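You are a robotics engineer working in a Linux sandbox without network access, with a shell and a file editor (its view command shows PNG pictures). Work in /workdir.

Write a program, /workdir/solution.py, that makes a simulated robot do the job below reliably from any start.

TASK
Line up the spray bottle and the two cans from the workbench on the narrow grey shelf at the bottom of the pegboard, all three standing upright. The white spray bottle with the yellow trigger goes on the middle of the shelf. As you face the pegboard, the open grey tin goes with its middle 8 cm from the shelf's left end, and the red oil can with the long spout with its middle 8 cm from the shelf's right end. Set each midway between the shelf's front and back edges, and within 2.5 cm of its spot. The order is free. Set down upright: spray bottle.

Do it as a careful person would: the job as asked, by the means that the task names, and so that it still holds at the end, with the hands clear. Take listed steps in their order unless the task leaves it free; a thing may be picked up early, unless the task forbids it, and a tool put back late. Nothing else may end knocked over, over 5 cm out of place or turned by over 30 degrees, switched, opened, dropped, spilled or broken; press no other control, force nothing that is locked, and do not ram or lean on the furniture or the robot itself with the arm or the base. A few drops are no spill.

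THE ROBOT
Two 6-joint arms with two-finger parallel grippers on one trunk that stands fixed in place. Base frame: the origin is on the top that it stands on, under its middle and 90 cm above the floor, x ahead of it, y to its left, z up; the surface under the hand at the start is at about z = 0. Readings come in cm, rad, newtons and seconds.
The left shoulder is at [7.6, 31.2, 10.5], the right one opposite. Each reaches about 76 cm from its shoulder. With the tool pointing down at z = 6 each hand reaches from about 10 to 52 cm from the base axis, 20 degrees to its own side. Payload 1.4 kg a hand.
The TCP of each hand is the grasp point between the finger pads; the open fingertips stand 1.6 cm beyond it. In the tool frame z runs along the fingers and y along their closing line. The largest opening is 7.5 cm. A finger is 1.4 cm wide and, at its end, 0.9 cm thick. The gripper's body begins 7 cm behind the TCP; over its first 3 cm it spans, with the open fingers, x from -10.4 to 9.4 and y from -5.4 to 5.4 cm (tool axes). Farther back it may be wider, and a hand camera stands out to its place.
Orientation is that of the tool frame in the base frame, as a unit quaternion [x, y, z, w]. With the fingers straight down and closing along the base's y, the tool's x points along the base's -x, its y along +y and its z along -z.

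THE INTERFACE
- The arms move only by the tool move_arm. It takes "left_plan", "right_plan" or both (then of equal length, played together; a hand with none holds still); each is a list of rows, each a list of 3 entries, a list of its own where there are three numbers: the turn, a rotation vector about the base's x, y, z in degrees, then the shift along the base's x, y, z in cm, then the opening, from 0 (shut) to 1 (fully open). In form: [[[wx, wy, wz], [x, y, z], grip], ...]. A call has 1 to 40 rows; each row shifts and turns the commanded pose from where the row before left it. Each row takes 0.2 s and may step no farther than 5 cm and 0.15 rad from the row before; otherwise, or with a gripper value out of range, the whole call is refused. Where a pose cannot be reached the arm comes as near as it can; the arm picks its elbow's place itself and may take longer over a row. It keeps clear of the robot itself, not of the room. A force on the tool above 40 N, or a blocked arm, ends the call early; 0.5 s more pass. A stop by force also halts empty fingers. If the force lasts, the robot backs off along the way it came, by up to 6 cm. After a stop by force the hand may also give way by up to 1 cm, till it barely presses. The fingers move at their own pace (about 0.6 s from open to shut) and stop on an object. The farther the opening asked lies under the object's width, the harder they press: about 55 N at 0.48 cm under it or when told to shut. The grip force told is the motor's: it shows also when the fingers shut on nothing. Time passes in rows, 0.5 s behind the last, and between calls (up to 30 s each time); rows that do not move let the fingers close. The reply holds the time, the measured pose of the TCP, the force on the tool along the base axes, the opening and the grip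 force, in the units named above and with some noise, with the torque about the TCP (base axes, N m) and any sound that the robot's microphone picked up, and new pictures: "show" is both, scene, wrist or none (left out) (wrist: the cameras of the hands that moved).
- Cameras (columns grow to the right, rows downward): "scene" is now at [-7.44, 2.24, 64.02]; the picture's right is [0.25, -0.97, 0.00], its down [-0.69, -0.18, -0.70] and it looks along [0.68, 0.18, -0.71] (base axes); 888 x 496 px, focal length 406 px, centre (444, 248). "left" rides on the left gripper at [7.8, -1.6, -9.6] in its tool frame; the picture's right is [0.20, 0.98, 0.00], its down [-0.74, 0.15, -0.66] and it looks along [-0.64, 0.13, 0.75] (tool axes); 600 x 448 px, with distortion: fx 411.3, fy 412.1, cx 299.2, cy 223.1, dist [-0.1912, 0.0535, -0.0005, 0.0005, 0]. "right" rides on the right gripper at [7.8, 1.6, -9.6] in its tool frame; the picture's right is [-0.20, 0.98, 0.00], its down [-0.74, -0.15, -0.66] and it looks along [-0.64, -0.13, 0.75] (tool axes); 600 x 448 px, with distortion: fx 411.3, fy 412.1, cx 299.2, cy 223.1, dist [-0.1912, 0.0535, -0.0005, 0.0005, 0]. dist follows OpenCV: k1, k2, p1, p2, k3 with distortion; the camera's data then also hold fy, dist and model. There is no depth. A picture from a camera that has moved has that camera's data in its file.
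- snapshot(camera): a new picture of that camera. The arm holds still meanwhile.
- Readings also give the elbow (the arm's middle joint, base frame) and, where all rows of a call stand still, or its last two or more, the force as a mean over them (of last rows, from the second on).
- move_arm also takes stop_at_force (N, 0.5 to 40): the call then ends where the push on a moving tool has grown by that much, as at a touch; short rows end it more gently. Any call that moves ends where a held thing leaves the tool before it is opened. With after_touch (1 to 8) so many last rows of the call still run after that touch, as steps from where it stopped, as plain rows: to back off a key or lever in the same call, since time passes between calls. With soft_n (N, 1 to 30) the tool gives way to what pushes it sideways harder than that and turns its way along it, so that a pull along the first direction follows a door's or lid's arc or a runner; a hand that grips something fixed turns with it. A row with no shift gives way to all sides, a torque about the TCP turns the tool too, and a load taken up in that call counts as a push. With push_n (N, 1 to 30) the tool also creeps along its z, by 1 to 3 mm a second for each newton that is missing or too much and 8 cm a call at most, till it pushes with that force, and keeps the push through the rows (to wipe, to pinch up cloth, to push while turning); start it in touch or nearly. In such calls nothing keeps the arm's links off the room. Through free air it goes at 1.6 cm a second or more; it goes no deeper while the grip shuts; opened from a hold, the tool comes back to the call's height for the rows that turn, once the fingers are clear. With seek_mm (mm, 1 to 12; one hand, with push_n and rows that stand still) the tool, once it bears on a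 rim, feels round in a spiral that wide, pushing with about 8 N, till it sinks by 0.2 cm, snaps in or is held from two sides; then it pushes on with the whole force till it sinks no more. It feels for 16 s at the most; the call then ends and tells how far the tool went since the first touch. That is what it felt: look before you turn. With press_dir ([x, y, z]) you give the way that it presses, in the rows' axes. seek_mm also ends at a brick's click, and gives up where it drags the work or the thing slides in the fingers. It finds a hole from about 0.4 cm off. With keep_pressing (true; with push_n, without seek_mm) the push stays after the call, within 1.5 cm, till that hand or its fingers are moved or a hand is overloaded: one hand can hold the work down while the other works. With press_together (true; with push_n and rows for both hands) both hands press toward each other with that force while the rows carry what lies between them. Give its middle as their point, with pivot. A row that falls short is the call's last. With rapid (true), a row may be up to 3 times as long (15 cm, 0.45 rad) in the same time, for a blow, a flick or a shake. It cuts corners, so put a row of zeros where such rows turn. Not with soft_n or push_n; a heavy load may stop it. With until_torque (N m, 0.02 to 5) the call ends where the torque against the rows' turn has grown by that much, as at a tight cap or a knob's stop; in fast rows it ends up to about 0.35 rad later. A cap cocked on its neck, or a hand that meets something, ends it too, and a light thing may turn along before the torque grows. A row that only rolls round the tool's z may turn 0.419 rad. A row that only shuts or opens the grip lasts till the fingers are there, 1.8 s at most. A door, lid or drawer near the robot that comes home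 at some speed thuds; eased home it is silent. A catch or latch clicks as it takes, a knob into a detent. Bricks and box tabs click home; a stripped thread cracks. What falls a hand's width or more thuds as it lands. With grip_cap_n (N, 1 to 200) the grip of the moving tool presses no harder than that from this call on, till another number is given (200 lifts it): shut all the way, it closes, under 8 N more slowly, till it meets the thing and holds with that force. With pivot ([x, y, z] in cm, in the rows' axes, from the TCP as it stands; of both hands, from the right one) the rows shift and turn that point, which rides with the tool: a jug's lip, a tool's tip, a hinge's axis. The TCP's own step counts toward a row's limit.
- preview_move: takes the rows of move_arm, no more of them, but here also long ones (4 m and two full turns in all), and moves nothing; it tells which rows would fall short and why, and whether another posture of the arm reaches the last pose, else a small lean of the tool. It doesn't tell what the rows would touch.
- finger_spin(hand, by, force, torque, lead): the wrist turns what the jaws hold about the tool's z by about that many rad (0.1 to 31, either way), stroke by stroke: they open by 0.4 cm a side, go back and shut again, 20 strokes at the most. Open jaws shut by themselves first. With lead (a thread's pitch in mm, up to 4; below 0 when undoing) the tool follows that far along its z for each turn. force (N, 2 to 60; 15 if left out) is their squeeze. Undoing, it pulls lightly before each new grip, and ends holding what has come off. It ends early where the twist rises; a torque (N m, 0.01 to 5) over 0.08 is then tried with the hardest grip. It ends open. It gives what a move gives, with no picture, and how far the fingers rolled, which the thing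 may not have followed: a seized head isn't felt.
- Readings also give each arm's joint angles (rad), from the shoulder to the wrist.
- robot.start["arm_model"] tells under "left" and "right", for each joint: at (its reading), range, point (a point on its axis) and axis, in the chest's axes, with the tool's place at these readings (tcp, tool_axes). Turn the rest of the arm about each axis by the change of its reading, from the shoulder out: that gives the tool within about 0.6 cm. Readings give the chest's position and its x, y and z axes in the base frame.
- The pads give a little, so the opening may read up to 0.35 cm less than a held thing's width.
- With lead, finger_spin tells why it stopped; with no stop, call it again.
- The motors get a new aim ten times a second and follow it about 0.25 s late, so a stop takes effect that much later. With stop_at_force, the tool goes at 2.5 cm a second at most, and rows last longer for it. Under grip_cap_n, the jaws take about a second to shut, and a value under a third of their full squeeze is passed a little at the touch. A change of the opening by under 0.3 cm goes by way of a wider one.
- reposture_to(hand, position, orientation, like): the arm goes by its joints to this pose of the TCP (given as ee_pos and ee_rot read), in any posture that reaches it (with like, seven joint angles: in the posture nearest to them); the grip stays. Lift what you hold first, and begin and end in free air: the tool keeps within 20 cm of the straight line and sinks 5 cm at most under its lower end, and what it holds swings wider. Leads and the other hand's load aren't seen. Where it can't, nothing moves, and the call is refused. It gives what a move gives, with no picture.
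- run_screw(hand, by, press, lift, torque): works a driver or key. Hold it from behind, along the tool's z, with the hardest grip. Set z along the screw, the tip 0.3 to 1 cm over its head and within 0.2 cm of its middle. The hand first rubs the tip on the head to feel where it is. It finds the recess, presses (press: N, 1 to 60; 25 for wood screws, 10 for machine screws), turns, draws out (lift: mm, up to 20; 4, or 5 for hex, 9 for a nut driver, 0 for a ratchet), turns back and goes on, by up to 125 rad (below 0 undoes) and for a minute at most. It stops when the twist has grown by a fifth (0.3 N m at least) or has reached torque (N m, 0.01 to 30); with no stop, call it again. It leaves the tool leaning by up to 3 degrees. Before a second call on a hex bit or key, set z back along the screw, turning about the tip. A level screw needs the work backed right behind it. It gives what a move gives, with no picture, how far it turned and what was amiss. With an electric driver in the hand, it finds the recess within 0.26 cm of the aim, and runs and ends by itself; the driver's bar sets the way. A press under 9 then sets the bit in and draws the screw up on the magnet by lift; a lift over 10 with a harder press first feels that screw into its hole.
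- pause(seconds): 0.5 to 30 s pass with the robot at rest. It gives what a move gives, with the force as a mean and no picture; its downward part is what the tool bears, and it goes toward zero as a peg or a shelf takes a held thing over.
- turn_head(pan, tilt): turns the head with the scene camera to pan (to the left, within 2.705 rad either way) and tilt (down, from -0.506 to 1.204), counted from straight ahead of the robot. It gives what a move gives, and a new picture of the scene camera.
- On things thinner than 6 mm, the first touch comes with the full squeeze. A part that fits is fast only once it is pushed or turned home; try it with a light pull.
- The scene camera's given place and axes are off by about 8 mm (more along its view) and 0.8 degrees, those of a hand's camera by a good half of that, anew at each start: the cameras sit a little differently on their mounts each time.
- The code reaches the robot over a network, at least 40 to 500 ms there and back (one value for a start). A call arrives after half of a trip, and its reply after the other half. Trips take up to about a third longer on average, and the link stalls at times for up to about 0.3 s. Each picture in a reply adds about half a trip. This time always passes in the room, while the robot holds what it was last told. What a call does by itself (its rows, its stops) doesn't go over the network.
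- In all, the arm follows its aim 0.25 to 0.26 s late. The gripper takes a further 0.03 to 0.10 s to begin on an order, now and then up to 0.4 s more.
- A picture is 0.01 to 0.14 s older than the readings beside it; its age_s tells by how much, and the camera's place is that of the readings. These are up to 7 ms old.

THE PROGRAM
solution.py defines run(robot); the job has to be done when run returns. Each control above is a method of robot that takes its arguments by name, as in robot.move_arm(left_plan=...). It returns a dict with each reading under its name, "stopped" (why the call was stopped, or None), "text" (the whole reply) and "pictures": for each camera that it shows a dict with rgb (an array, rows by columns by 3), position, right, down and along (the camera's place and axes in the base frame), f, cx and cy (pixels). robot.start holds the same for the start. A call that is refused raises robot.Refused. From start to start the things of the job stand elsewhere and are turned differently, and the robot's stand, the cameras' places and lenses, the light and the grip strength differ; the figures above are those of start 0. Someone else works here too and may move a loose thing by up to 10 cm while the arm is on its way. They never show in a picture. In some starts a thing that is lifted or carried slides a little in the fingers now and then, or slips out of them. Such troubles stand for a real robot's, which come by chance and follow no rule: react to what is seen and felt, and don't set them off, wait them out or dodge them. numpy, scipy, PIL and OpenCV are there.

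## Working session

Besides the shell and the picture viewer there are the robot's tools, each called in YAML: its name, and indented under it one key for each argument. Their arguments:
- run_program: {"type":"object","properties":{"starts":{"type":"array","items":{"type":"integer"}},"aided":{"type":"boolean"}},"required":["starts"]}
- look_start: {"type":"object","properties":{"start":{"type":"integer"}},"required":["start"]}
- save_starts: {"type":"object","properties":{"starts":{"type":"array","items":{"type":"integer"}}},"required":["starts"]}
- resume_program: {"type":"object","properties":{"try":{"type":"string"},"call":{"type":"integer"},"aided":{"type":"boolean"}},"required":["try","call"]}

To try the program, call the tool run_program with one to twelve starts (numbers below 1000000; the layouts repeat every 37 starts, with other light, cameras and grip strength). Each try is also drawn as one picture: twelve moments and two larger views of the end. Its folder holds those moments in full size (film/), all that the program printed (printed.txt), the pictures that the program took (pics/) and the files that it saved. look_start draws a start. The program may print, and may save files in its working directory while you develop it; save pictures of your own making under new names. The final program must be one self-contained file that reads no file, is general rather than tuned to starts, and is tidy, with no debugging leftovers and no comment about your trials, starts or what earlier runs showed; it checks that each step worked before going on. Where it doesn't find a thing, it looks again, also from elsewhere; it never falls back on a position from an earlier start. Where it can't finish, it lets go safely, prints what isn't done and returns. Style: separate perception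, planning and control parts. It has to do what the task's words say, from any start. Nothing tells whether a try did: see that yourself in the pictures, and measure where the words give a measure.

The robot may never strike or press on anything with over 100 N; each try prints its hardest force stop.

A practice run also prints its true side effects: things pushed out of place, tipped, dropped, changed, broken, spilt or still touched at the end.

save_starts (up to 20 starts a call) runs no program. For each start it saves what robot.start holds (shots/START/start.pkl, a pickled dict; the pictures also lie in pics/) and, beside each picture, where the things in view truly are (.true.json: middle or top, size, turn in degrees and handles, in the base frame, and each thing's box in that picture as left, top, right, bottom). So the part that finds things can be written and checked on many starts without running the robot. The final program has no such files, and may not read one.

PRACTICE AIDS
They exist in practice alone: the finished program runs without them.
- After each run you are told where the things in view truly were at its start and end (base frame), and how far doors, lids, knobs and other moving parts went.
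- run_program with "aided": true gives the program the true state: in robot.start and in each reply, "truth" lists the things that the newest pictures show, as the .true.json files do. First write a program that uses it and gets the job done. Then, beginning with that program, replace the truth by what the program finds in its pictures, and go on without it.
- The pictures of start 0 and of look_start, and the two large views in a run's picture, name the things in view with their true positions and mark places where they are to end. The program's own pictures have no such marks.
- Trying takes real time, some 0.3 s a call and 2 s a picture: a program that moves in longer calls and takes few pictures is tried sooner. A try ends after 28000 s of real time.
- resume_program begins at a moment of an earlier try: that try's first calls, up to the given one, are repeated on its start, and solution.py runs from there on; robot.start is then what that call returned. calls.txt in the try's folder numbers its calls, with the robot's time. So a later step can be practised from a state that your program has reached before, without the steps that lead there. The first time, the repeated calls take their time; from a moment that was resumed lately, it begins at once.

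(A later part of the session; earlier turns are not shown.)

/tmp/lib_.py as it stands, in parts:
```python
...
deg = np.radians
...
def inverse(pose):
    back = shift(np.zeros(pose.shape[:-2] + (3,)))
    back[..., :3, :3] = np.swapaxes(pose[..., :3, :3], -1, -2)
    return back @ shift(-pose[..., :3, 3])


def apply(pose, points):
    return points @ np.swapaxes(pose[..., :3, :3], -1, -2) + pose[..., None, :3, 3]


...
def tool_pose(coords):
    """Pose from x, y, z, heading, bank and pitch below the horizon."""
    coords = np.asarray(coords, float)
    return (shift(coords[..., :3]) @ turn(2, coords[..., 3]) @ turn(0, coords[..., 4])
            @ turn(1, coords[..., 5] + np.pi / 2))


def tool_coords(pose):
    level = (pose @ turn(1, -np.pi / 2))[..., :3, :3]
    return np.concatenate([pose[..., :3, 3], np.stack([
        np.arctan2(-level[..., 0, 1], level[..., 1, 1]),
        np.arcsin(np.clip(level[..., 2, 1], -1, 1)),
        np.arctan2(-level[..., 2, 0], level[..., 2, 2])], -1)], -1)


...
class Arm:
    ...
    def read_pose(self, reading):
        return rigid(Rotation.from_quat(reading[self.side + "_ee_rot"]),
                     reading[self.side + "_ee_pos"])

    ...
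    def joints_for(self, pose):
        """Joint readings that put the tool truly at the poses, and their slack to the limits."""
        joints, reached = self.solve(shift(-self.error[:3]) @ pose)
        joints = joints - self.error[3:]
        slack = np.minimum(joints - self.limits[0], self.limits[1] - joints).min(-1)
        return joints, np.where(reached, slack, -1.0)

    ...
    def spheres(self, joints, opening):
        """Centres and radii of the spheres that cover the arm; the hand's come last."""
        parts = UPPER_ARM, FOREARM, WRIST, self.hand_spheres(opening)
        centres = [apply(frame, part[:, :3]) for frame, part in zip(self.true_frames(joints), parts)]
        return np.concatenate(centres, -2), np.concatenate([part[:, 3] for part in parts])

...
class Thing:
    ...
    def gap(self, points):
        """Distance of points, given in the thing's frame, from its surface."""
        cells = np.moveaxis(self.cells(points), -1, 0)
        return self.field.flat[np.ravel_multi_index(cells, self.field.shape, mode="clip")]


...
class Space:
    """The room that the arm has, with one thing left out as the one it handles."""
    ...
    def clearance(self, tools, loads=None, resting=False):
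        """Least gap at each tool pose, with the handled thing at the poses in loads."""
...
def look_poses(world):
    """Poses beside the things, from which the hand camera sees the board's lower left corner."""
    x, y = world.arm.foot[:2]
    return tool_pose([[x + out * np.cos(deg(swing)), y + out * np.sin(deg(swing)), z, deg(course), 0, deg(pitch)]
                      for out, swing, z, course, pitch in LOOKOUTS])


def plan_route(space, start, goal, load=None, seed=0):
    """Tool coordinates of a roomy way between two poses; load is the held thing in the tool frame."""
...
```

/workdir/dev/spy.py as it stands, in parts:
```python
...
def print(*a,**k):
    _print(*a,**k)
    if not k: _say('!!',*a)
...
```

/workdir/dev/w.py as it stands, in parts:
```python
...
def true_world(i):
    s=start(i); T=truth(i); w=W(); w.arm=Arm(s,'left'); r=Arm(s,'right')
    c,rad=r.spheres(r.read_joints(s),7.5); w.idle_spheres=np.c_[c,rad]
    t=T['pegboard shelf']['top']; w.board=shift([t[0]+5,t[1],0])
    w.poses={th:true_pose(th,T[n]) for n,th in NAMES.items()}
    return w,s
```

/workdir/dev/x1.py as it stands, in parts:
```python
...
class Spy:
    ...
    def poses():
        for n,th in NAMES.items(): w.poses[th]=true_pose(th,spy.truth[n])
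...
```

```bash
cd /workdir/dev && cat sm.py ex.sh lg.py o1.py h4.py w.py p1.py vis.py; ls ../runs; ls ../shots | head -50; ls ../runs/010_start34 ../runs/010_start34/pics | head -40
```

```text
"""compact summary of runs"""
import sys,re,glob
from lg import *
for d in sorted(glob.glob(f'/workdir/runs/{sys.argv[1]}_start*'),key=lambda d:int(d.split('start')[1])):
    name=d.split('/')[-1]; txt=open(d+'/log.txt').read(); L=load(name); T=L[-1]['truth']; out=[]
    if 'pegboard shelf' in T:
        sh=np.array(T['pegboard shelf']['top'])
        for th in THINGS:
            t=T[TN[th]]; out.append('%s %s%s'%(th.name[:3],(np.array(t['centre'])-sh-[0,th.spot,th.height/2]).round(1)+0,' TILT %d'%t['tilt'] if t['tilt']>1 else ''))
    print('#',name,'t%.0f'%L[-1]['reply']['t'],'n',len(L),*out)
    n=0; seq=[]
    for l in txt.split('\n'):
        m=re.match(r'(\d+) t',l)
        if m: n=int(m[1])
        if l.startswith('=='): 
            v=re.findall(r'\[(.*?)\]',l); a=v[0].split(); b=v[1].split(); seq.append('%d:%s z%.0f p%.0f%s'%(n,l[12:15],float(a[2]),float(a[5]),'' if float(b[2])>26 else ' STG'))
        if l.startswith('!!'): seq.append('[%d %s]'%(n,l[3:].replace('Looking again: the ','')[:42]))
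        if m and re.search('sound|heard',l): seq.append('<%d %s>'%(n,l[l.index('F ['):][14:60]))
        if 'Traceback' in l: seq.append(txt[-300:])
    print('   ',*seq)
#!/bin/sh
# ex.sh RUN FROM TO : compact excerpt
awk -v a=$2 -v b=$3 '/^[0-9]+ t/{n=$1} n>=a&&n<=b' /workdir/runs/$1/log.txt | grep -v "hand_gauge\|fit_standing\|search" | sed 's/survey/sv/;s/travel/tr/;s/deliver/dl/;s/lead \[[^]]*\]//;s/  */ /g;s/ [0-9.]*s$//;s/sight_held/H/' | awk '/rows 1 (both|wrist|scene)/{printf "%s ",$1; next} /rows 3 \[/&&!/stopped/{next} {print}' | cut -c1-150
from w import *
from mont_ import mont
np.set_printoptions(suppress=True,precision=2,linewidth=200)
D=np.array([1,1,1,57.3,57.3,57.3]); BY={t.name:t for t in THINGS}; TN={x:n for n,x in NAMES.items()}
def load(name):
    L=pickle.load(open(f'/workdir/runs/{name}/log.pkl','rb')); F={c:sorted(glob.glob(f'/workdir/runs/{name}/pics/*_{c}.png')) for c in ('left','right','scene')}
    for e in L:
        for c,p in e['reply']['pictures'].items(): p['file']=F[c].pop(0) if F[c] else None
    return L
def reading(name,e):
    r=dict(e['reply']); r['pictures']={c:dict(p,rgb=cv2.imread(p['file'])[...,::-1]) for c,p in r['pictures'].items()}
    return r
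def world_at(L,e):
    w=World(L[0]['reply']); w.board=e['board']; w.mount=e['mount']; w.arm.error=e['error'].copy(); w.arm_covariance=e['cov'].copy(); w.poses={BY[n]:P for n,P in e['poses'].items()}
    return w
def show(v,gamma=0.7): return np.ascontiguousarray((255*(v.rgb/255)**gamma).astype(np.uint8)[...,::-1])
def dots(im,px,c=(0,255,0),r=1):
    for q in px:
        if np.abs(q).max()<5000: cv2.circle(im,tuple(q.round().astype(int).tolist()),r,c,-1)
def co(P):
    c=tool_coords(P); c[3:]=np.degrees(c[3:]); return c.round(1)
from lg import *
name=sys.argv[1]; L=load(name); ims=[]; lab=[]
for n in map(int,sys.argv[2].split(',')):
    e=L[n]; w=world_at(L,e); r=reading(name,e); g=w.hand_gauge(r); th=BY[e['thing']]; nx=L[n+1]
    P=w.tool(r)@inverse(nx['grip']) if nx['grip'] is not None and e['grip'] is not None else w.poses[th]
    f=w.sight(th,P,g,r) if e['grip'] is None else judge(th.parts,P,[g])
    im=show(g.view); o=outline(th.parts,f.pose,g.view,300); px=g.view.project(apply(f.pose,o.points)); c,s=g.edges(o,px,1.6,1.6); v=g.shows(px)
    dots(im,px[v&(s>.5)&(c>.11)]); dots(im,px[v&(s<=.5)],(0,0,255)); dots(im,px[v&(s>.5)&(c<=.11)],(255,0,0)); ims.append(im); lab.append('%d q%.2f'%(n,f.quality))
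mont(ims,'/workdir/v/a.png',3,float(sys.argv[3]),lab)
from rp import *
import sys
def rep(w,g,TP,tag):
    line=tag
    for th in (OIL_CAN,BOTTLE,TIN):
        t0=time.time(); f=w.search(th,[g]); d=difference(f.pose,TP[th])
        line+=' | %5.2f %5.2f %4.0f q%.2f s%.2f'%(d[0],d[1],np.degrees(d[5])*(th is not TIN),f.quality,f.seen)
        if f.quality>GOOD_FIT and f.seen>ENOUGH_SEEN: w.poses[th]=f.pose
        # best false candidate
    print(line,'%.1f'%(time.time()-t0))
for i in range(37):
    tw,s=true_world(i); w=World(s); w.board=tw.board; g=w.head_gauge(s); rep(w,g,tw.poses,'%2d'%i)
import pickle,sys,time,json,glob
import numpy as np
src=''.join(open(f).read() for f in sorted(glob.glob('/workdir/parts/[123]*.py')))
open('/tmp/lib_.py','w').write(src); sys.path.insert(0,'/tmp')
from lib_ import *
import lib_
NAMES={'nut tin':TIN,'degreaser spray bottle':BOTTLE,'oil can':OIL_CAN}
def truth(i):
    T={}
    for c in ['left','right','scene']:
        for t in json.load(open(f'/workdir/shots/{i}/pics/000_{c}.true.json'))['things']: T[t['name']]=t
    if 'pegboard shelf' not in T:
        s=T['bench scale']['centre']; T['pegboard shelf']={'top':[s[0]+5.4,s[1]+67,25.8]}
    return T
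def true_pose(th,t):
    P=shift([t['centre'][0],t['centre'][1],t['foot_top_z'][0]])@turn(2,deg(t['yaw']))
    return P@shift([0.9,0,0]) if th is BOTTLE else P
def start(i): return pickle.load(open(f'/workdir/shots/{i}/start.pkl','rb'))
class W: pass
def true_world(i):
    s=start(i); T=truth(i); w=W(); w.arm=Arm(s,'left'); r=Arm(s,'right')
    c,rad=r.spheres(r.read_joints(s),7.5); w.idle_spheres=np.c_[c,rad]
    t=T['pegboard shelf']['top']; w.board=shift([t[0]+5,t[1],0])
    w.poses={th:true_pose(th,T[n]) for n,th in NAMES.items()}
    return w,s
import time; t0=time.time()
from w import *
np.set_printoptions(suppress=True,precision=1,linewidth=200)
def co(P):
    c=tool_coords(P); c[3:]=np.degrees(c[3:]); return c
def pinfo(space,path,load):
    if path is None: return 'NO ROUTE'
    L=np.vstack([np.linspace(a,b,20) for a,b in zip(path,path[1:])]); T=tool_pose(L)
    g=space.clearance(T,None if load is None else T@load)
    return 'n%d l%2.0f %.1f/%.1f/%.1f'%(len(path),np.linalg.norm(np.diff(path,axis=0)*METRIC,axis=1).sum(),g[0],g.min(),g[-1])
for i in (map(int,sys.argv[1:]) if sys.argv[1:] else range(37)):
    w,s=true_world(i); cur=w.arm.read_pose(s); todo=list(THINGS); home=look_poses(w)[0]
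    sp=Space(w,7.5); print('start',i,pinfo(sp,plan_route(sp,cur,home),None))
    while todo:
        t0=time.time()
        pl=[p for p in (plan_transfer(w,t) for t in todo) if p]
        if not pl: pl=[p for p in (plan_transfer(w,t,True) for t in todo) if p]
        if not pl: print('   STUCK',[t.name for t in todo]); break
        p=min(pl,key=lambda p:p.cost); t1=time.time(); th=p.thing
        pick=w.poses[th]@p.grasp; op=opening_at(th,w.poses[th])
        sp=Space(w,op); ent=best_entries(Space(w,op,th),w.poses[th][None],pick[None])[0][0]; r1=plan_route(sp,home,ent); t2=time.time()
        sp2=Space(w,p.width,th); place=p.target@p.grasp
        r2=plan_route(sp2,standing_off(w,w.poses[th])@p.grasp,standing_off(w,p.target)@p.grasp,inverse(p.grasp)); t3=time.time()
        w.poses[th]=p.target; op=opening_at(th,p.target); cur=best_entries(Space(w,op,th),p.target[None],place[None])[0][0]
        sp3=Space(w,op); r3=plan_route(sp3,cur,home)
        print(' %-4s%s %2.0f'%(th.name[:3],' ' if on_shelf(p.target) else 'STG',p.cost),co(pick)[[2,3,5]].round().astype(int),co(place)[3].round(),'|',pinfo(sp,r1,None),'|',pinfo(sp2,r2,inverse(p.grasp)),'|',pinfo(sp3,r3,None))
        if on_shelf(p.target): todo.remove(th)
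from lg import *
from g1 import edge,free,arm
for P in (edge,free):
    c=apply(np.array(P),np.array([[8,1.7,-10.6]]))[:,0]; print(np.percentile(np.linalg.norm(c-arm.foot-7*UP,axis=1),[0,1,10,50,90,97]))
L=load('007_start13'); e=L[9]; w=world_at(L,e); r=reading('007_start13',e)
def cover(look):
    out,swing,z,course,pitch=look; P=tool_pose([6+out*np.cos(deg(swing)),30+out*np.sin(deg(swing)),z,deg(course),0,deg(pitch)])
    q,sl=w.arm.joints_for(P); c,rad=w.arm.spheres(q,7.5); v=View(r['pictures']['scene'],camera_pose(r['pictures']['scene']))
    ends=np.cumsum([len(UPPER_ARM),len(FOREARM),len(WRIST),3,len(PALM)-3,len(HAND_CAMERA),len(FINGER)])
    for a,b in zip(np.split(c,ends),np.split(rad,ends)): v.hide(a,b+.5)
    f=lambda x,y,z=0: v.shows(v.project(TIN.outline+[x,y,z])).mean()
    print(look,'slack %.2f'%sl,'top',c[:,0].max().round(),'shelf',[round(f(x,y,25.8),1) for x,y in((47.7,58),(47.7,48),(47.7,38),(47.7,27),(52.7,53),(47.7,10))])
    return np.array([[f(x,y) for y in range(54,-6,-4)] for x in range(54,14,-4)])
M=[cover(l) for l in [(26,45,33,15,42),(24,-25,36,-5,30),(26,85,33,45,42),(22,0,45,0,0)]]
for rows in zip(*M): print('   '.join(''.join(str(min(9,int(10*v))) for v in row) for row in rows))
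003_start0
004_start3
005_start0
006_start1
006_start2
006_start4
006_start5
006_start6
006_start7
006_start8
006_start9
007_start13
007_start5
008_start13
009_start13
010_start0
010_start10
010_start14
010_start16
010_start22
010_start3
010_start34
010_start7
0
1
10
11
12
13
14
15
16
17
18
19
2
20
21
22
23
24
25
26
27
28
29
3
30
31
32
33
34
35
36
4
5
6
7
8
9
../runs/010_start34:
calls.txt
film
film.png
log.pkl
log.txt
pics
printed.txt
solution.py

../runs/010_start34/pics:
000_left.json
000_left.png
000_right.json
000_right.png
000_scene.json
000_scene.png
001_scene.json
001_scene.png
004_scene.json
004_scene.png
007_scene.json
007_scene.png
009_left.json
009_left.png
011_left.json
011_left.png
011_scene.json
011_scene.png
013_left.json
013_left.png
013_scene.json
013_scene.png
015_left.json
015_left.png
015_scene.json
015_scene.png
017_left.json
017_left.png
017_scene.json
```

```bash
cd /workdir/dev && export OMP_NUM_THREADS=1 && python sm.py 010 && cat ../runs/010_start14/printed.txt | head -30; grep -n "held thing" ../runs/010_start*/log.txt | cut -c1-220
```

```text
# 010_start0 t426 n 204 gre [ 0.  -0.9  0. ] spr [-0.2  0.  -0.1] oil [0.2 0.1 0. ]
    8:oil z10 p10 95:gre z5 p30 138:spr z21 p-0 [178 spray bottle has not come down flat.] [181 spray bottle has slid in the fingers.]
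# 010_start3 t213 n 99 gre [  0.3 -14.1 -25.1] spr [-25.1  -6.1 -25.8] oil [ 0.1 -0.1  0. ]
    8:oil z10 p10 61:gre z5 p30 ^^^^^^^^^^^^^^^^^^^
  File "solution.py", line 418, in sample
    values = cv2.remap(image, padded, None, cv2.INTER_LINEAR, borderMode=cv2.BORDER_REPLICATE)
cv2.error: OpenCV(4.12.0) /io/opencv/modules/imgproc/src/imgwarp.cpp:1703: error: (-215:Assertion failed) !_map1.empty() in function 'remap'



# 010_start7 t338 n 177 gre [-0.4 -0.1  0. ] spr [-0.1  0.5 -0.1] oil [0.3 0.1 0. ]
    [3 grey tin is not where it was thought to be] 8:spr z21 p-0 [27 arm was held up (stopped in row 8 (left ha] [32 spray bottle is not in the fingers.] [34 spray bottle is not where it was thought t] 38:spr z21 p-0 84:oil z10 p10 130:gre z5 p27 [150 grey tin has slid in the fingers.] [176 Not done: the spray bottle does not stand ]
# 010_start10 t290 n 161 gre [ 0.  -0.1  0. ] spr [-0.1 -0.3 -0.1] oil [0.3 0.  0. ]
    8:spr z14 p-5 [53 spray bottle is not where it was thought t] 59:gre z5 p36 105:oil z10 p10 [160 Not done: the spray bottle does not stand ]
# 010_start14 t427 n 177 gre [ -31.2  -63.1 -114.5] TILT 90 spr [-0.4 -0.1 -0.1] oil [ 0.6 -0.1  0. ]
    [12 grey tin is not where it was thought to be] 16:oil z10 p20 60:gre z5 p30 <78 ] stopped in row 9 (left hand): the held thing> [78 arm was held up (stopped in row 9 (left ha] [80 grey tin is not in the fingers.] 90:spr z21 p-0 [109 arm was held up (stopped in row 11 (left h] [114 spray bottle is not in the fingers.] [116 spray bottle is not where it was thought t] 124:spr z21 p-0 [176 Not done: the grey tin does not stand on i]
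# 010_start16 t327 n 152 gre [ 0.  -0.1  0. ] spr [-0.4  0.4 -0.1] oil [0.  0.1 0. ]
    8:gre z5 p33 52:oil z10 p10 107:spr z21 p-0
# 010_start22 t394 n 177 gre [-0.2 -0.2  0. ] spr [-0.1 -0.1 -0.1] oil [0.2 0.  0. ]
    8:spr z14 p-5 62:gre z5 p36 103:oil z10 p10 [147 oil can has not come down flat.] [150 oil can has slid in the fingers.] [176 Not done: the spray bottle does not stand ]
# 010_start34 t38 n 15 gre [  0.5  -6.5 -25.8] spr [ -25.6   15.2 -124.8] TILT 95 oil [-22.5  -4.4 -25.8]
    <4 ]  heard: thud> [5 grey tin is not where it was thought to be] [14 Not done: the grey tin does not stand on i] [14 Not done: the spray bottle does not stand ] [14 Not done: the oil can does not stand on it]
Looking again: the grey tin is not where it was thought to be.
Looking again: the arm was held up (stopped in row 9 (left hand): the held thing left the tool; the commanded pose is now the measured one).
Looking again: the grey tin is not in the fingers.
Looking again: the arm was held up (stopped in row 11 (left hand): the held thing left the tool; the commanded pose is now the measured one).
Looking again: the spray bottle is not in the fingers.
Looking again: the spray bottle is not where it was thought to be.
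Not done: the grey tin does not stand on its spot.
../runs/010_start14/log.txt:155:78 t191 deliver/travel rows 9  [27.5 54.8 14.3 45.4  0.3 28.7] w 0.01 lead [0. 0. 0. 0. 0. 0.] F [ 0.  0. -0.] stopped in row 9 (left hand): the held thing left the tool; the commanded pos
../runs/010_start14/log.txt:156:!! Looking again: the arm was held up (stopped in row 9 (left hand): the held thing left the tool; the commanded pose is now the measured one).
../runs/010_start14/log.txt:218:109 t263 pick rows 11  [35.9 38.5 25.5  1.3  2.7 -3.5] w 0.02 lead [0. 0. 0. 0. 0. 0.] F [-0. -1. -1.] stopped in row 11 (left hand): the held thing left the tool; the commanded pose is no
../runs/010_start14/log.txt:219:!! Looking again: the arm was held up (stopped in row 11 (left hand): the held thing left the tool; the commanded pose is now the measured one).
../runs/010_start7/log.txt:51:27 t53 deliver/travel rows 9  [31.5 24.9 30.1  1.6 -1.5 -4.2] w 0.01 lead [0. 0. 0. 0. 0. 0.] F [-0.  1.  1.] stopped in row 8 (left hand): the held thing left the tool; the commanded pose i
../runs/010_start7/log.txt:52:!! Looking again: the arm was held up (stopped in row 8 (left hand): the held thing left the tool; the commanded pose is now the measured one).
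```

```bash
cd /workdir/dev && export OMP_NUM_THREADS=1 && cat > q1.py <<'E'
from w import *
np.set_printoptions(suppress=True,precision=0,linewidth=200)
for i in range(37):
    w,s=true_world(i); P=w.arm.read_pose(s)
    print(i,'board',w.board[:2,3],'hand',P[:3,3],*['%s %s'%(t.name[:3],p[:2,3]) for t,p in w.poses.items()],'head',np.round(s['head pan, tilt'],2).tolist())
E
python q1.py
```

```text
0 board [53. 27.] hand [24. 46. 13.] gre [47. 35.] spr [35. 23.] oil [34. -3.] head [0.26, 0.79]
1 board [53. 32.] hand [24. 46. 12.] gre [44. 29.] spr [33. 17.] oil [49.  7.] head [0.22, 0.7]
2 board [58. 27.] hand [31. 30. 13.] gre [41. 31.] spr [31. 20.] oil [48. 12.] head [0.19, 0.74]
3 board [53. 22.] hand [24. 46. 13.] gre [48. 23.] spr [24. 16.] oil [36. -9.] head [0.21, 0.87]
4 board [58. 27.] hand [31. 30. 13.] gre [38. 29.] spr [41. 18.] oil [46.  7.] head [0.36, 0.63]
5 board [58. 22.] hand [31. 30. 13.] gre [36. 29.] spr [51. 12.] oil [52.  1.] head [0.16, 0.69]
6 board [53. 32.] hand [24. 46. 13.] gre [39. 37.] spr [22. 18.] oil [33. -5.] head [0.17, 0.87]
7 board [58. 37.] hand [31. 30. 13.] gre [31. 45.] spr [32. 21.] oil [43. 18.] head [0.54, 0.71]
8 board [53. 22.] hand [24. 46. 11.] gre [36. 29.] spr [37. 16.] oil [26. -7.] head [0.25, 0.72]
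9 board [53. 22.] hand [24. 46. 13.] gre [29. 30.] spr [37. 17.] oil [49.  1.] head [0.33, 0.76]
10 board [53. 27.] hand [24. 46. 13.] gre [36. 31.] spr [38. 14.] oil [28. -5.] head [0.48, 0.89]
11 board [58. 37.] hand [31. 30. 13.] gre [45. 36.] spr [38. 19.] oil [50.  9.] head [0.25, 0.58]
12 board [58. 37.] hand [16. 53. 14.] gre [44. 41.] spr [46. 30.] oil [38. 15.] head [0.66, 0.74]
13 board [53. 42.] hand [24. 46. 13.] gre [22. 48.] spr [42. 29.] oil [24. 18.] head [0.32, 0.79]
14 board [53. 42.] hand [24. 46. 13.] gre [27. 49.] spr [36. 38.] oil [28. 18.] head [0.83, 0.86]
15 board [58. 37.] hand [30. 24. 14.] gre [49. 39.] spr [32. 35.] oil [29. 17.] head [0.62, 0.83]
16 board [58. 27.] hand [31. 30. 13.] gre [44. 28.] spr [26. 14.] oil [41. -7.] head [0.29, 0.71]
17 board [53. 27.] hand [24. 46. 13.] gre [32. 30.] spr [37. 15.] oil [37. -9.] head [0.19, 0.76]
18 board [58. 27.] hand [31. 30. 12.] gre [36. 33.] spr [46. 19.] oil [47.  4.] head [0.18, 0.73]
19 board [58. 22.] hand [31. 30. 13.] gre [47. 27.] spr [32. 20.] oil [46.  2.] head [0.31, 0.72]
20 board [58. 27.] hand [31. 30. 13.] gre [51. 26.] spr [41. 14.] oil [45. -1.] head [0.32, 0.71]
21 board [58. 37.] hand [16. 53. 14.] gre [32. 36.] spr [47. 30.] oil [41. 18.] head [0.43, 0.63]
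22 board [53. 27.] hand [29. 37. 15.] gre [26. 29.] spr [44. 14.] oil [36. -5.] head [0.28, 0.83]
23 board [58. 37.] hand [31. 30. 14.] gre [37. 32.] spr [45. 20.] oil [32. 15.] head [0.42, 0.82]
24 board [58. 27.] hand [31. 30. 14.] gre [39. 34.] spr [39. 17.] oil [50. 11.] head [0.23, 0.72]
25 board [58. 27.] hand [31. 30. 14.] gre [40. 30.] spr [34. 18.] oil [47.  9.] head [0.34, 0.62]
26 board [53. 42.] hand [24. 46. 12.] gre [38. 44.] spr [42. 26.] oil [22. 17.] head [0.33, 0.73]
27 board [53. 32.] hand [29. 37. 15.] gre [37. 36.] spr [37. 18.] oil [46.  1.] head [0.05, 0.62]
28 board [53. 22.] hand [24. 46. 14.] gre [26. 28.] spr [21. 15.] oil [25. -7.] head [0.32, 0.86]
29 board [58. 27.] hand [31. 30. 13.] gre [41. 32.] spr [49.  9.] oil [34. -8.] head [0.23, 0.74]
30 board [53. 32.] hand [24. 46. 13.] gre [34. 37.] spr [29. 18.] oil [43. -1.] head [0.3, 0.66]
31 board [58. 37.] hand [31. 30. 14.] gre [35. 46.] spr [37. 21.] oil [47.  4.] head [0.37, 0.62]
32 board [58. 27.] hand [31. 30. 13.] gre [33. 24.] spr [49.  9.] oil [41. -6.] head [0.35, 0.66]
33 board [53. 22.] hand [24. 46. 13.] gre [24. 21.] spr [45. 13.] oil [42. -7.] head [0.14, 0.81]
34 board [58. 37.] hand [30. 24. 13.] gre [53. 46.] spr [26. 36.] oil [30. 17.] head [0.73, 0.68]
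35 board [58. 27.] hand [31. 30. 13.] gre [50. 26.] spr [48. 15.] oil [48. -3.] head [0.51, 0.83]
36 board [53. 32.] hand [24. 46. 13.] gre [28. 41.] spr [33. 16.] oil [45. 12.] head [0.3, 0.79]
```

```bash
cd /workdir/dev && ./ex.sh 010_start14 70 80; echo; ./ex.sh 010_start14 104 116; echo;  ./ex.sh 010_start7 20 34; grep -n "sound\|heard" ../runs/010_start14/log.txt | head
```

```text
71  sight gre q0.85 s0.65 err [-0.27 -0.11 -0.17] tilt 0.3/0 yaw -171 true [27.2, 48.9, 3.0]
72 t177 pick rows 7 [24.5 52.2 5. 60. -0.1 30. ] w 4.18 F [ 0. -2. 2.] 
73  sight gre q0.75 s0.66 err [-0.41 -0.11 -0.18] tilt 0.3/0 yaw -171 true [27.2, 48.9, 3.0]
74 t181 pick rows 2 [24.6 52.2 5. 59.5 -0.1 30.1] w 0.96 F [-2. -3. 5.] 
75  H gre q0.74 s0.58 err [-0.35 -0.17 -0.14] tilt 1.1/0 yaw -174 true [27.1, 49.2, 3.0] ng1 grip [ 0.2 -0.2 -0.1 -0.9 0.8 -0.2]
76 t185 pick rows 7 [24.3 52.1 7.3 59.6 0.3 30.5] w 0.71 F [-0. -1. -3.] 
77  H gre q0.80 s0.60 err [-0.33 -0. 0.06] tilt 6.5/4 yaw -178 true [27.2, 49.4, 5.0] ng1 grip [-0.1 -0.4 -0.1 -6.1 3.5 -0.7]
78 t191 dl/tr rows 9 [27.5 54.8 14.3 45.4 0.3 28.7] w 0.01 F [ 0. 0. -0.] stopped in row 9 (left hand): the held thing left the tool; the commanded po
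!! Looking again: the arm was held up (stopped in row 9 (left hand): the held thing left the tool; the commanded pose is now the measured one).
79 t194 dl/tr rows 9 [30.2 59. 21.8 34.1 0.6 27.5] w 0.01 F [-2. -3. -1.] 
80 !! Looking again: the grey tin is not in the fingers.

104  sight spr q0.54 s0.33 err [0.07 0.01 0.18] tilt 0.6/0 yaw 1 true [34.6, 37.7, 11.2]
105 t255 pick rows 4 [35.7 38.4 21.3 0.9 0.5 0.6] w 7.5 F [-0. 2. -2.] 
106  sight spr q0.56 s0.34 err [0.07 0.03 0.18] tilt 0.7/0 yaw 1 true [34.6, 37.7, 11.2]
107 t258 pick rows 2 [35.7 38.5 21.2 1.2 0.4 0.6] w 2.37 F [ 0. -0. 0.] 
108  H spr q0.61 s0.23 err [-0.25 -0.25 0.02] tilt 2.1/0 yaw 0 true [34.6, 37.7, 11.2] ng1 grip [ 0.1 -0. 0.3 1.5 -1.3 0.8]
109 t263 pick rows 11 [35.9 38.5 25.5 1.3 2.7 -3.5] w 0.02 F [-0. -1. -1.] stopped in row 11 (left hand): the held thing left the tool; the commanded 
!! Looking again: the arm was held up (stopped in row 11 (left hand): the held thing left the tool; the commanded pose is now the measured one).
110 t267 dl/tr rows 11 [34.2 42.3 36.7 9.8 5.1 -7.3] w 0.02 F [-0. -1. -2.] 
114 !! Looking again: the spray bottle is not in the fingers.
115 t276 sv/tr rows 7 [29.3 45.3 34.5 12.5 1.6 18.3] w 0.02 F [ 1. -2. -3.] 
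116 !! Looking again: the spray bottle is not where it was thought to be.

20  sight spr q0.43 s0.43 err [ 0.25 -0.17 0.19] tilt 0.3/0 yaw 0 true [30.7, 21.0, 11.2]
21 t41 pick rows 7 [30.5 21.5 21. 1.5 0.5 0. ] w 7.5 F [-2. -0. -1.] 
22  sight spr q0.44 s0.39 err [ 0.2 -0.19 0.12] tilt 0.5/0 yaw 0 true [30.7, 21.0, 11.2]
23 t44 pick rows 2 [30.5 21.3 21.1 1.2 0.3 0.4] w 2.37 F [-2. 1. 0.] 
24  H spr q0.55 s0.27 err [-0.23 -0.42 0.01] tilt 2.7/0 yaw 1 true [30.8, 21.0, 11.2] ng1 grip [-0. -0.1 0.1 1.5 -2.2 0.7]
25 t48 pick rows 11 [30.6 21.2 23.4 1.3 0.3 0.6] w 2.37 F [-1. 2. -9.] 
26  H spr q0.49 s0.42 err [-0.19 -0.41 -0.07] tilt 3.2/1 yaw 1 true [30.8, 20.9, 13.3] ng2 grip [-0. -0.1 0.2 1.7 -2.2 0.6]
27 t53 dl/tr rows 9 [31.5 24.9 30.1 1.6 -1.5 -4.2] w 0.01 F [-0. 1. 1.] stopped in row 8 (left hand): the held thing left the tool; the commanded pose
!! Looking again: the arm was held up (stopped in row 8 (left hand): the held thing left the tool; the commanded pose is now the measured one).
28 t56 dl/tr rows 11 [35. 30.9 38.7 2.8 -0.6 -9.4] w 0.01 F [-1. -1. -2.] 
32 !! Looking again: the spray bottle is not in the fingers.
33 t63 sv/tr rows 7 [31.6 36.7 36.2 7.3 -1.7 9.6] w 0.01 F [ 0. -1. -3.] 
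34 !! Looking again: the spray bottle is not where it was thought to be.
155:78 t191 deliver/travel rows 9  [27.5 54.8 14.3 45.4  0.3 28.7] w 0.01 lead [0. 0. 0. 0. 0. 0.] F [ 0.  0. -0.] stopped in row 9 (left hand): the held thing left the tool; the commanded pose is now the measured one heard: thud, thud
```

```bash
cd /workdir/dev && ./ex.sh 010_start0 170 186; echo; ./ex.sh 010_start22 140 152
```

```text
170 t355 dl rows 19 [48.4 28. 50.8 0. 0.9 -1.8] w 2.38 F [ -3. -1. -12.] 
172  H spr q0.64 s0.76 err [ 0.16 -0.08 0.24] tilt 0.3/1 yaw -0 true [47.0, 26.8, 40.2] ng2 grip [ 0. -0. 0.5 0.8 -2. 1.2]
173 t360 dl rows 5 [48.5 28. 49.2 -0.2 0.9 -1.9] w 2.38 F [ 4. -2. 1.] 
175  H spr q0.62 s0.75 err [ 0.17 -0.11 0.22] tilt 0.4/1 yaw -0 true [46.9, 27.1, 38.9] ng2 grip [ 0. -0. 0.5 0.5 -1.9 1. ]
176 t366 dl rows 9 [48.4 27.9 47.6 -0.3 0.7 -2.4] w 2.38 F [3. 0. 0.] 
177 t369 dl rows 10 [48.3 28.2 47.3 -0.4 0.3 -3.1] w 2.38 F [-1. -1. 6.] 
178  H spr q0.62 s0.72 err [0.73 0.29 0.38] tilt 6.7/2 yaw 1 true [47.0, 27.1, 37.1] ng2 grip [ 0.3 0. 0.4 -1.8 2.7 -0.6]
!! Looking again: the spray bottle has not come down flat.
179 t374 dl/tr rows 13 [48.6 28.1 50.5 -0.6 0.4 -2.2] w 2.38 F [-2. 1. -8.] 
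180 t377 dl/tr rows 8 [44. 28.3 52.7 0.2 -0.5 -0.9] w 2.38 F [ 1. -0. -4.] 
181  H spr q0.65 s0.84 err [ 0.01 -0.14 0.1 ] tilt 2.8/1 yaw -1 true [42.3, 27.2, 42.0] ng2 grip [ 0. -0. 0.6 0.8 -3. 0.8]
!! Looking again: the spray bottle has slid in the fingers.
182 t382 dl/tr rows 9 [38.7 27.9 50.4 -0.2 0.8 -2.5] w 2.38 F [ 2. -0. -1.] 
183  H spr q0.66 s0.82 err [ 0.13 -0.14 0.2 ] tilt 0.4/1 yaw -0 true [37.3, 27.0, 39.9] ng2 grip [ 0. -0. 0.5 0.7 -2.3 1. ]
184 t389 dl rows 21 [48.5 28. 50.3 -0.2 0.8 -2.1] w 2.38 F [-2. -0. -5.] 

142  H oil q0.64 s0.34 err [1.12 0.74 0.11] tilt 1.0/10 yaw 0 true [46.7, 10.0, 38.6] ng2 grip [ 0.6 1.4 0.1 -8.9 4.6 2.2]
143 t316 dl rows 5 [48.1 10.1 37.5 29.9 0.3 0.1] w 0.44 F [ 3. -3. 1.] 
144  H oil q0.62 s0.36 err [1.21 0.88 0.21] tilt 1.3/10 yaw 1 true [46.9, 10.4, 37.2] ng2 grip [ 0.6 1.6 -0. -10. 5. 2.4]
145 t321 dl rows 9 [48.1 9.9 35.9 30. -1.1 -1.5] w 0.44 F [1. 1. 3.] 
146 t323 dl rows 7 [47.9 9.8 35.9 29.9 -1.9 -1.9] w 0.44 F [ 3. -1. 9.] 
147  H oil q0.67 s0.37 err [1.08 0.73 0.16] tilt 3.0/12 yaw -0 true [46.7, 10.4, 35.8] ng2 grip [ 0.5 1.4 0.1 -9.1 4.7 3.3]
!! Looking again: the oil can has not come down flat.
148 t328 dl/tr rows 9 [48. 9.8 39. 30.1 0.6 -1.3] w 0.44 F [-3. 2. -3.] 
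149 t332 dl/tr rows 11 [38.5 9.8 38.9 29.4 0.4 -0.2] w 0.44 F [ 1. -1. 1.] 
150  H oil q0.74 s0.27 err [ 0.34 0.07 -0.03] tilt 8.0/10 yaw -0 true [36.9, 10.3, 38.4] ng2 grip [ 0.2 0.4 0.2 -2. 1.7 3.3]
!! Looking again: the oil can has slid in the fingers.
151 t336 dl/tr rows 6 [39.2 10.5 39.2 29.9 0.1 7.3] w 0.44 F [ 0. 4. -4.] 
152  H oil q0.42 s0.45 err [ 0.55 2.8 -2.38] tilt 7.2/8 yaw -0 true [39.4, 8.1, 40.6] ng2 grip [ 0.3 0.8 0.2 -3.4 2.2 3.6]
```

View /workdir/runs/010_start14/film.png

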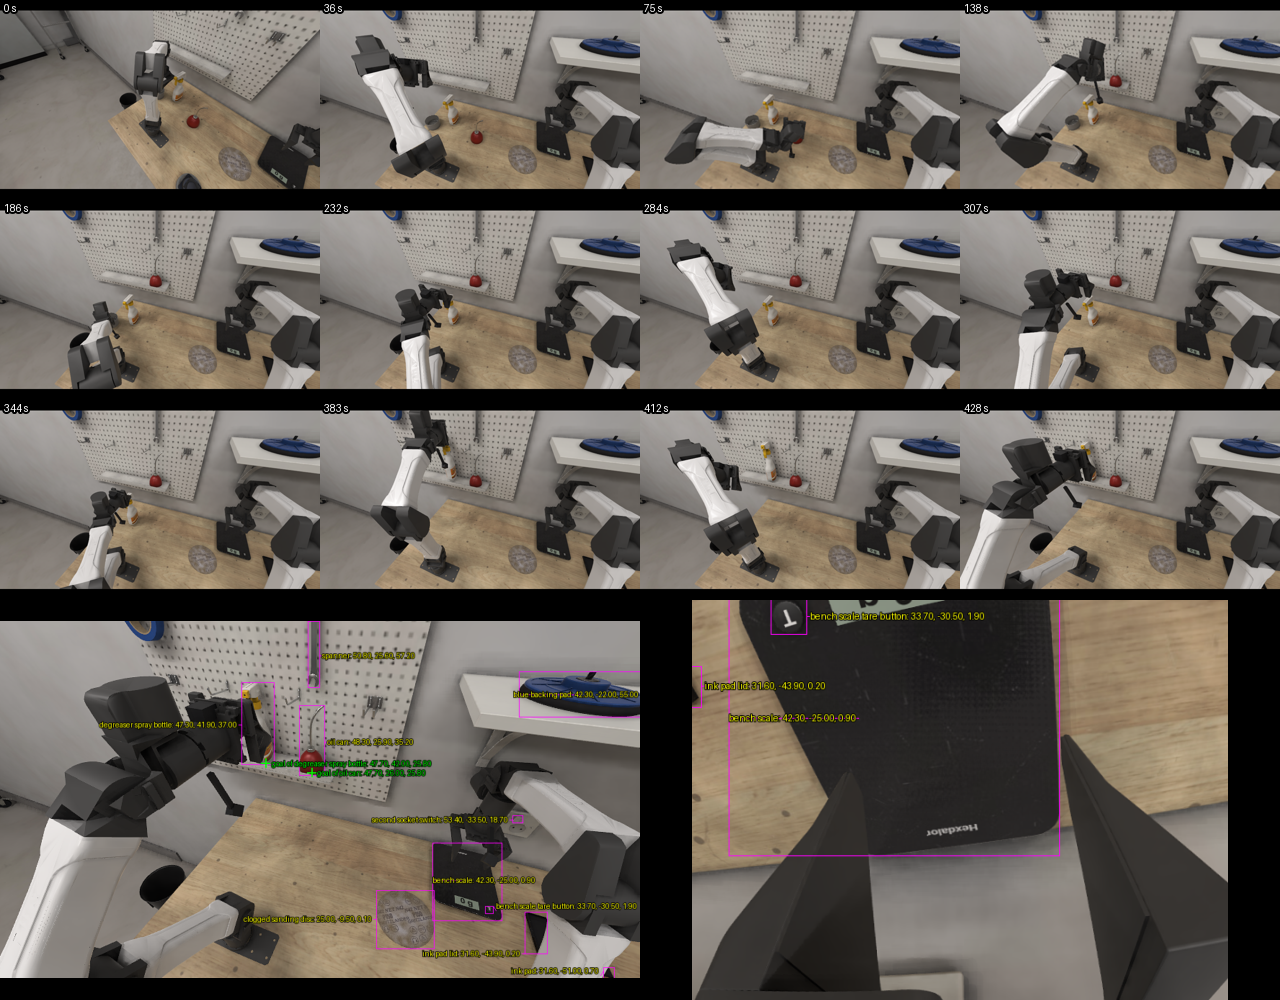

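```bash
cd /workdir/dev && export OMP_NUM_THREADS=1 && cat > q2.py <<'E'
from w import *
np.set_printoptions(suppress=True,precision=1,linewidth=200)
def plan_rise(arm,start,height):
    way=[tool_coords(start)]
    while way[-1][2]<height:
        options=way[-1]+np.outer(deg(np.arange(0,30,0.5)),[0,0,0,0,0,-1])+[0,0,1.5,0,0,0]
        ok=arm.joints_for(tool_pose(options))[1]>0.12
        way.append(options[np.argmax(ok)])
    return np.array(way)
for i in range(37):
    w,s=true_world(i); P=w.arm.read_pose(s); way=plan_rise(w.arm,P,26.5)
    g=Space(w,7.5).clearance(tool_pose(way)); poses=w.poses; w.poses={}
    sp=Space(w,7.5); sp.floor=0; g0=sp.clearance(tool_pose(way))
    c,r=w.arm.spheres(w.arm.joints_for(tool_pose(way))[0],7.5)
    tg=min((t.gap(apply(inverse(p),c))-r).min(-1)[1:].min()-0*(t.gap(apply(inverse(p),c))-r).min(-1)[0] for t,p in poses.items())
    t0=min((t.gap(apply(inverse(p),c))-r).min(-1)[0] for t,p in poses.items())
    sp.floor=22.5; L=look_poses(w)[0]; route=plan_route(sp,tool_pose(way[-1]),L)
    print(i,'pitch',np.degrees(way[::2,5]).round(),'things %.1f->%.1f'%(t0,tg),'fixed %.1f'%g0.min(),'low %.1f'%(c[-1,17:,2]-r[17:]).min(),None if route is None else len(route),sp.clearance(tool_pose(way[-1:])))
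E
python q2.py
```

```text
0 pitch [90. 88. 77. 66. 55. 43.] things 7.1->7.1 fixed 4.1 low 26.0 2 [-16.9]
1 pitch [90. 90. 81. 70. 59. 48.] things 7.1->7.1 fixed 4.1 low 24.9 2 [-16.9]
2 pitch [90. 86. 79. 72. 65.] things 2.0->2.3 fixed 2.7 low 25.1 6 [-16.7]
3 pitch [90. 86. 75. 64. 53.] things 7.3->7.7 fixed 4.1 low 25.0 2 [-16.9]
4 pitch [90. 87. 79. 72. 65.] things 3.6->3.9 fixed 2.5 low 24.9 6 [-16.7]
5 pitch [90. 87. 79. 72. 65.] things 4.8->4.8 fixed 2.5 low 24.9 6 [-16.7]
6 pitch [90. 86. 75. 64. 53.] things 7.7->7.9 fixed 4.1 low 25.0 2 [-16.9]
7 pitch [90. 86. 79. 71. 64.] things 0.9->1.1 fixed 2.7 low 25.2 6 [-16.7]
8 pitch [90. 90. 81. 71. 60. 49.] things 7.9->7.8 fixed 4.1 low 26.4 2 [-16.9]
9 pitch [90. 86. 75. 64. 53.] things 7.8->7.8 fixed 4.1 low 25.0 2 [-16.8]
10 pitch [90. 88. 77. 66. 55. 44.] things 7.8->7.8 fixed 4.1 low 26.1 2 [-16.9]
11 pitch [90. 87. 79. 72. 65.] things 2.7->3.0 fixed 2.6 low 24.9 6 [-16.7]
12 pitch [90. 77. 59. 59. 59.] things 4.9->4.8 fixed -10.0 low 25.7 6 [-10.]
13 pitch [90. 86. 75. 64. 53.] things 4.8->4.8 fixed 4.1 low 24.9 2 [-16.8]
14 pitch [90. 86. 75. 64. 53.] things 1.3->1.1 fixed 4.1 low 25.0 2 [-16.9]
15 pitch [90. 85. 78. 70. 63.] things 0.7->0.9 fixed 3.5 low 25.4 8 [-16.7]
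16 pitch [90. 87. 79. 72. 65.] things 5.2->5.2 fixed 2.6 low 25.0 6 [-16.7]
17 pitch [90. 86. 75. 64. 53.] things 8.0->7.8 fixed 4.1 low 25.0 2 [-16.9]
18 pitch [90. 89. 81. 74. 67. 61.] things 3.8->3.4 fixed 2.2 low 25.5 6 [-16.7]
19 pitch [90. 86. 79. 72. 65.] things 2.0->2.1 fixed 2.7 low 25.0 6 [-16.7]
20 pitch [90. 87. 79. 72. 65. 59.] things 6.3->6.3 fixed 2.5 low 26.3 7 [-16.7]
21 pitch [90. 77. 58. 58. 58.] things 4.8->4.8 fixed -10.0 low 25.6 6 [-10.]
22 pitch [90. 82. 74. 67. 60.] things 4.9->4.9 fixed 1.3 low 25.0 7 [-16.7]
23 pitch [90. 84. 76. 69. 62.] things 2.4->2.4 fixed 3.1 low 26.1 7 [-16.7]
24 pitch [90. 85. 78. 70. 64.] things 4.9->4.9 fixed 2.9 low 25.7 7 [-16.7]
25 pitch [90. 85. 78. 71. 64.] things 4.1->4.3 fixed 2.9 low 25.5 7 [-16.7]
26 pitch [90. 90. 79. 69. 58. 46.] things 5.7->5.1 fixed 4.1 low 25.3 2 [-16.8]
27 pitch [90. 82. 74. 66. 59.] things 4.8->4.8 fixed 1.3 low 25.1 7 [-16.7]
28 pitch [90. 84. 73. 62. 50.] things 7.8->7.8 fixed 4.1 low 25.6 2 [-16.9]
29 pitch [90. 87. 79. 72. 65.] things 5.1->5.1 fixed 2.6 low 24.9 6 [-16.7]
30 pitch [90. 86. 75. 64. 53.] things 7.1->7.1 fixed 4.1 low 25.0 2 [-16.8]
31 pitch [90. 83. 76. 69. 62.] things 1.5->1.5 fixed 3.2 low 26.2 7 [-16.7]
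32 pitch [90. 87. 79. 72. 65.] things 5.0->4.9 fixed 2.6 low 24.9 6 [-16.7]
33 pitch [90. 85. 74. 63. 52.] things 8.5->8.1 fixed 4.1 low 25.2 2 [-16.9]
34 pitch [90. 86. 79. 71. 64.] things 1.6->2.2 fixed 3.4 low 25.1 7 [-16.7]
35 pitch [90. 87. 79. 72. 65.] things 5.8->5.8 fixed 2.5 low 24.9 6 [-16.7]
36 pitch [90. 85. 75. 64. 52.] things 4.8->4.8 fixed 4.1 low 25.0 2 [-16.9]
```

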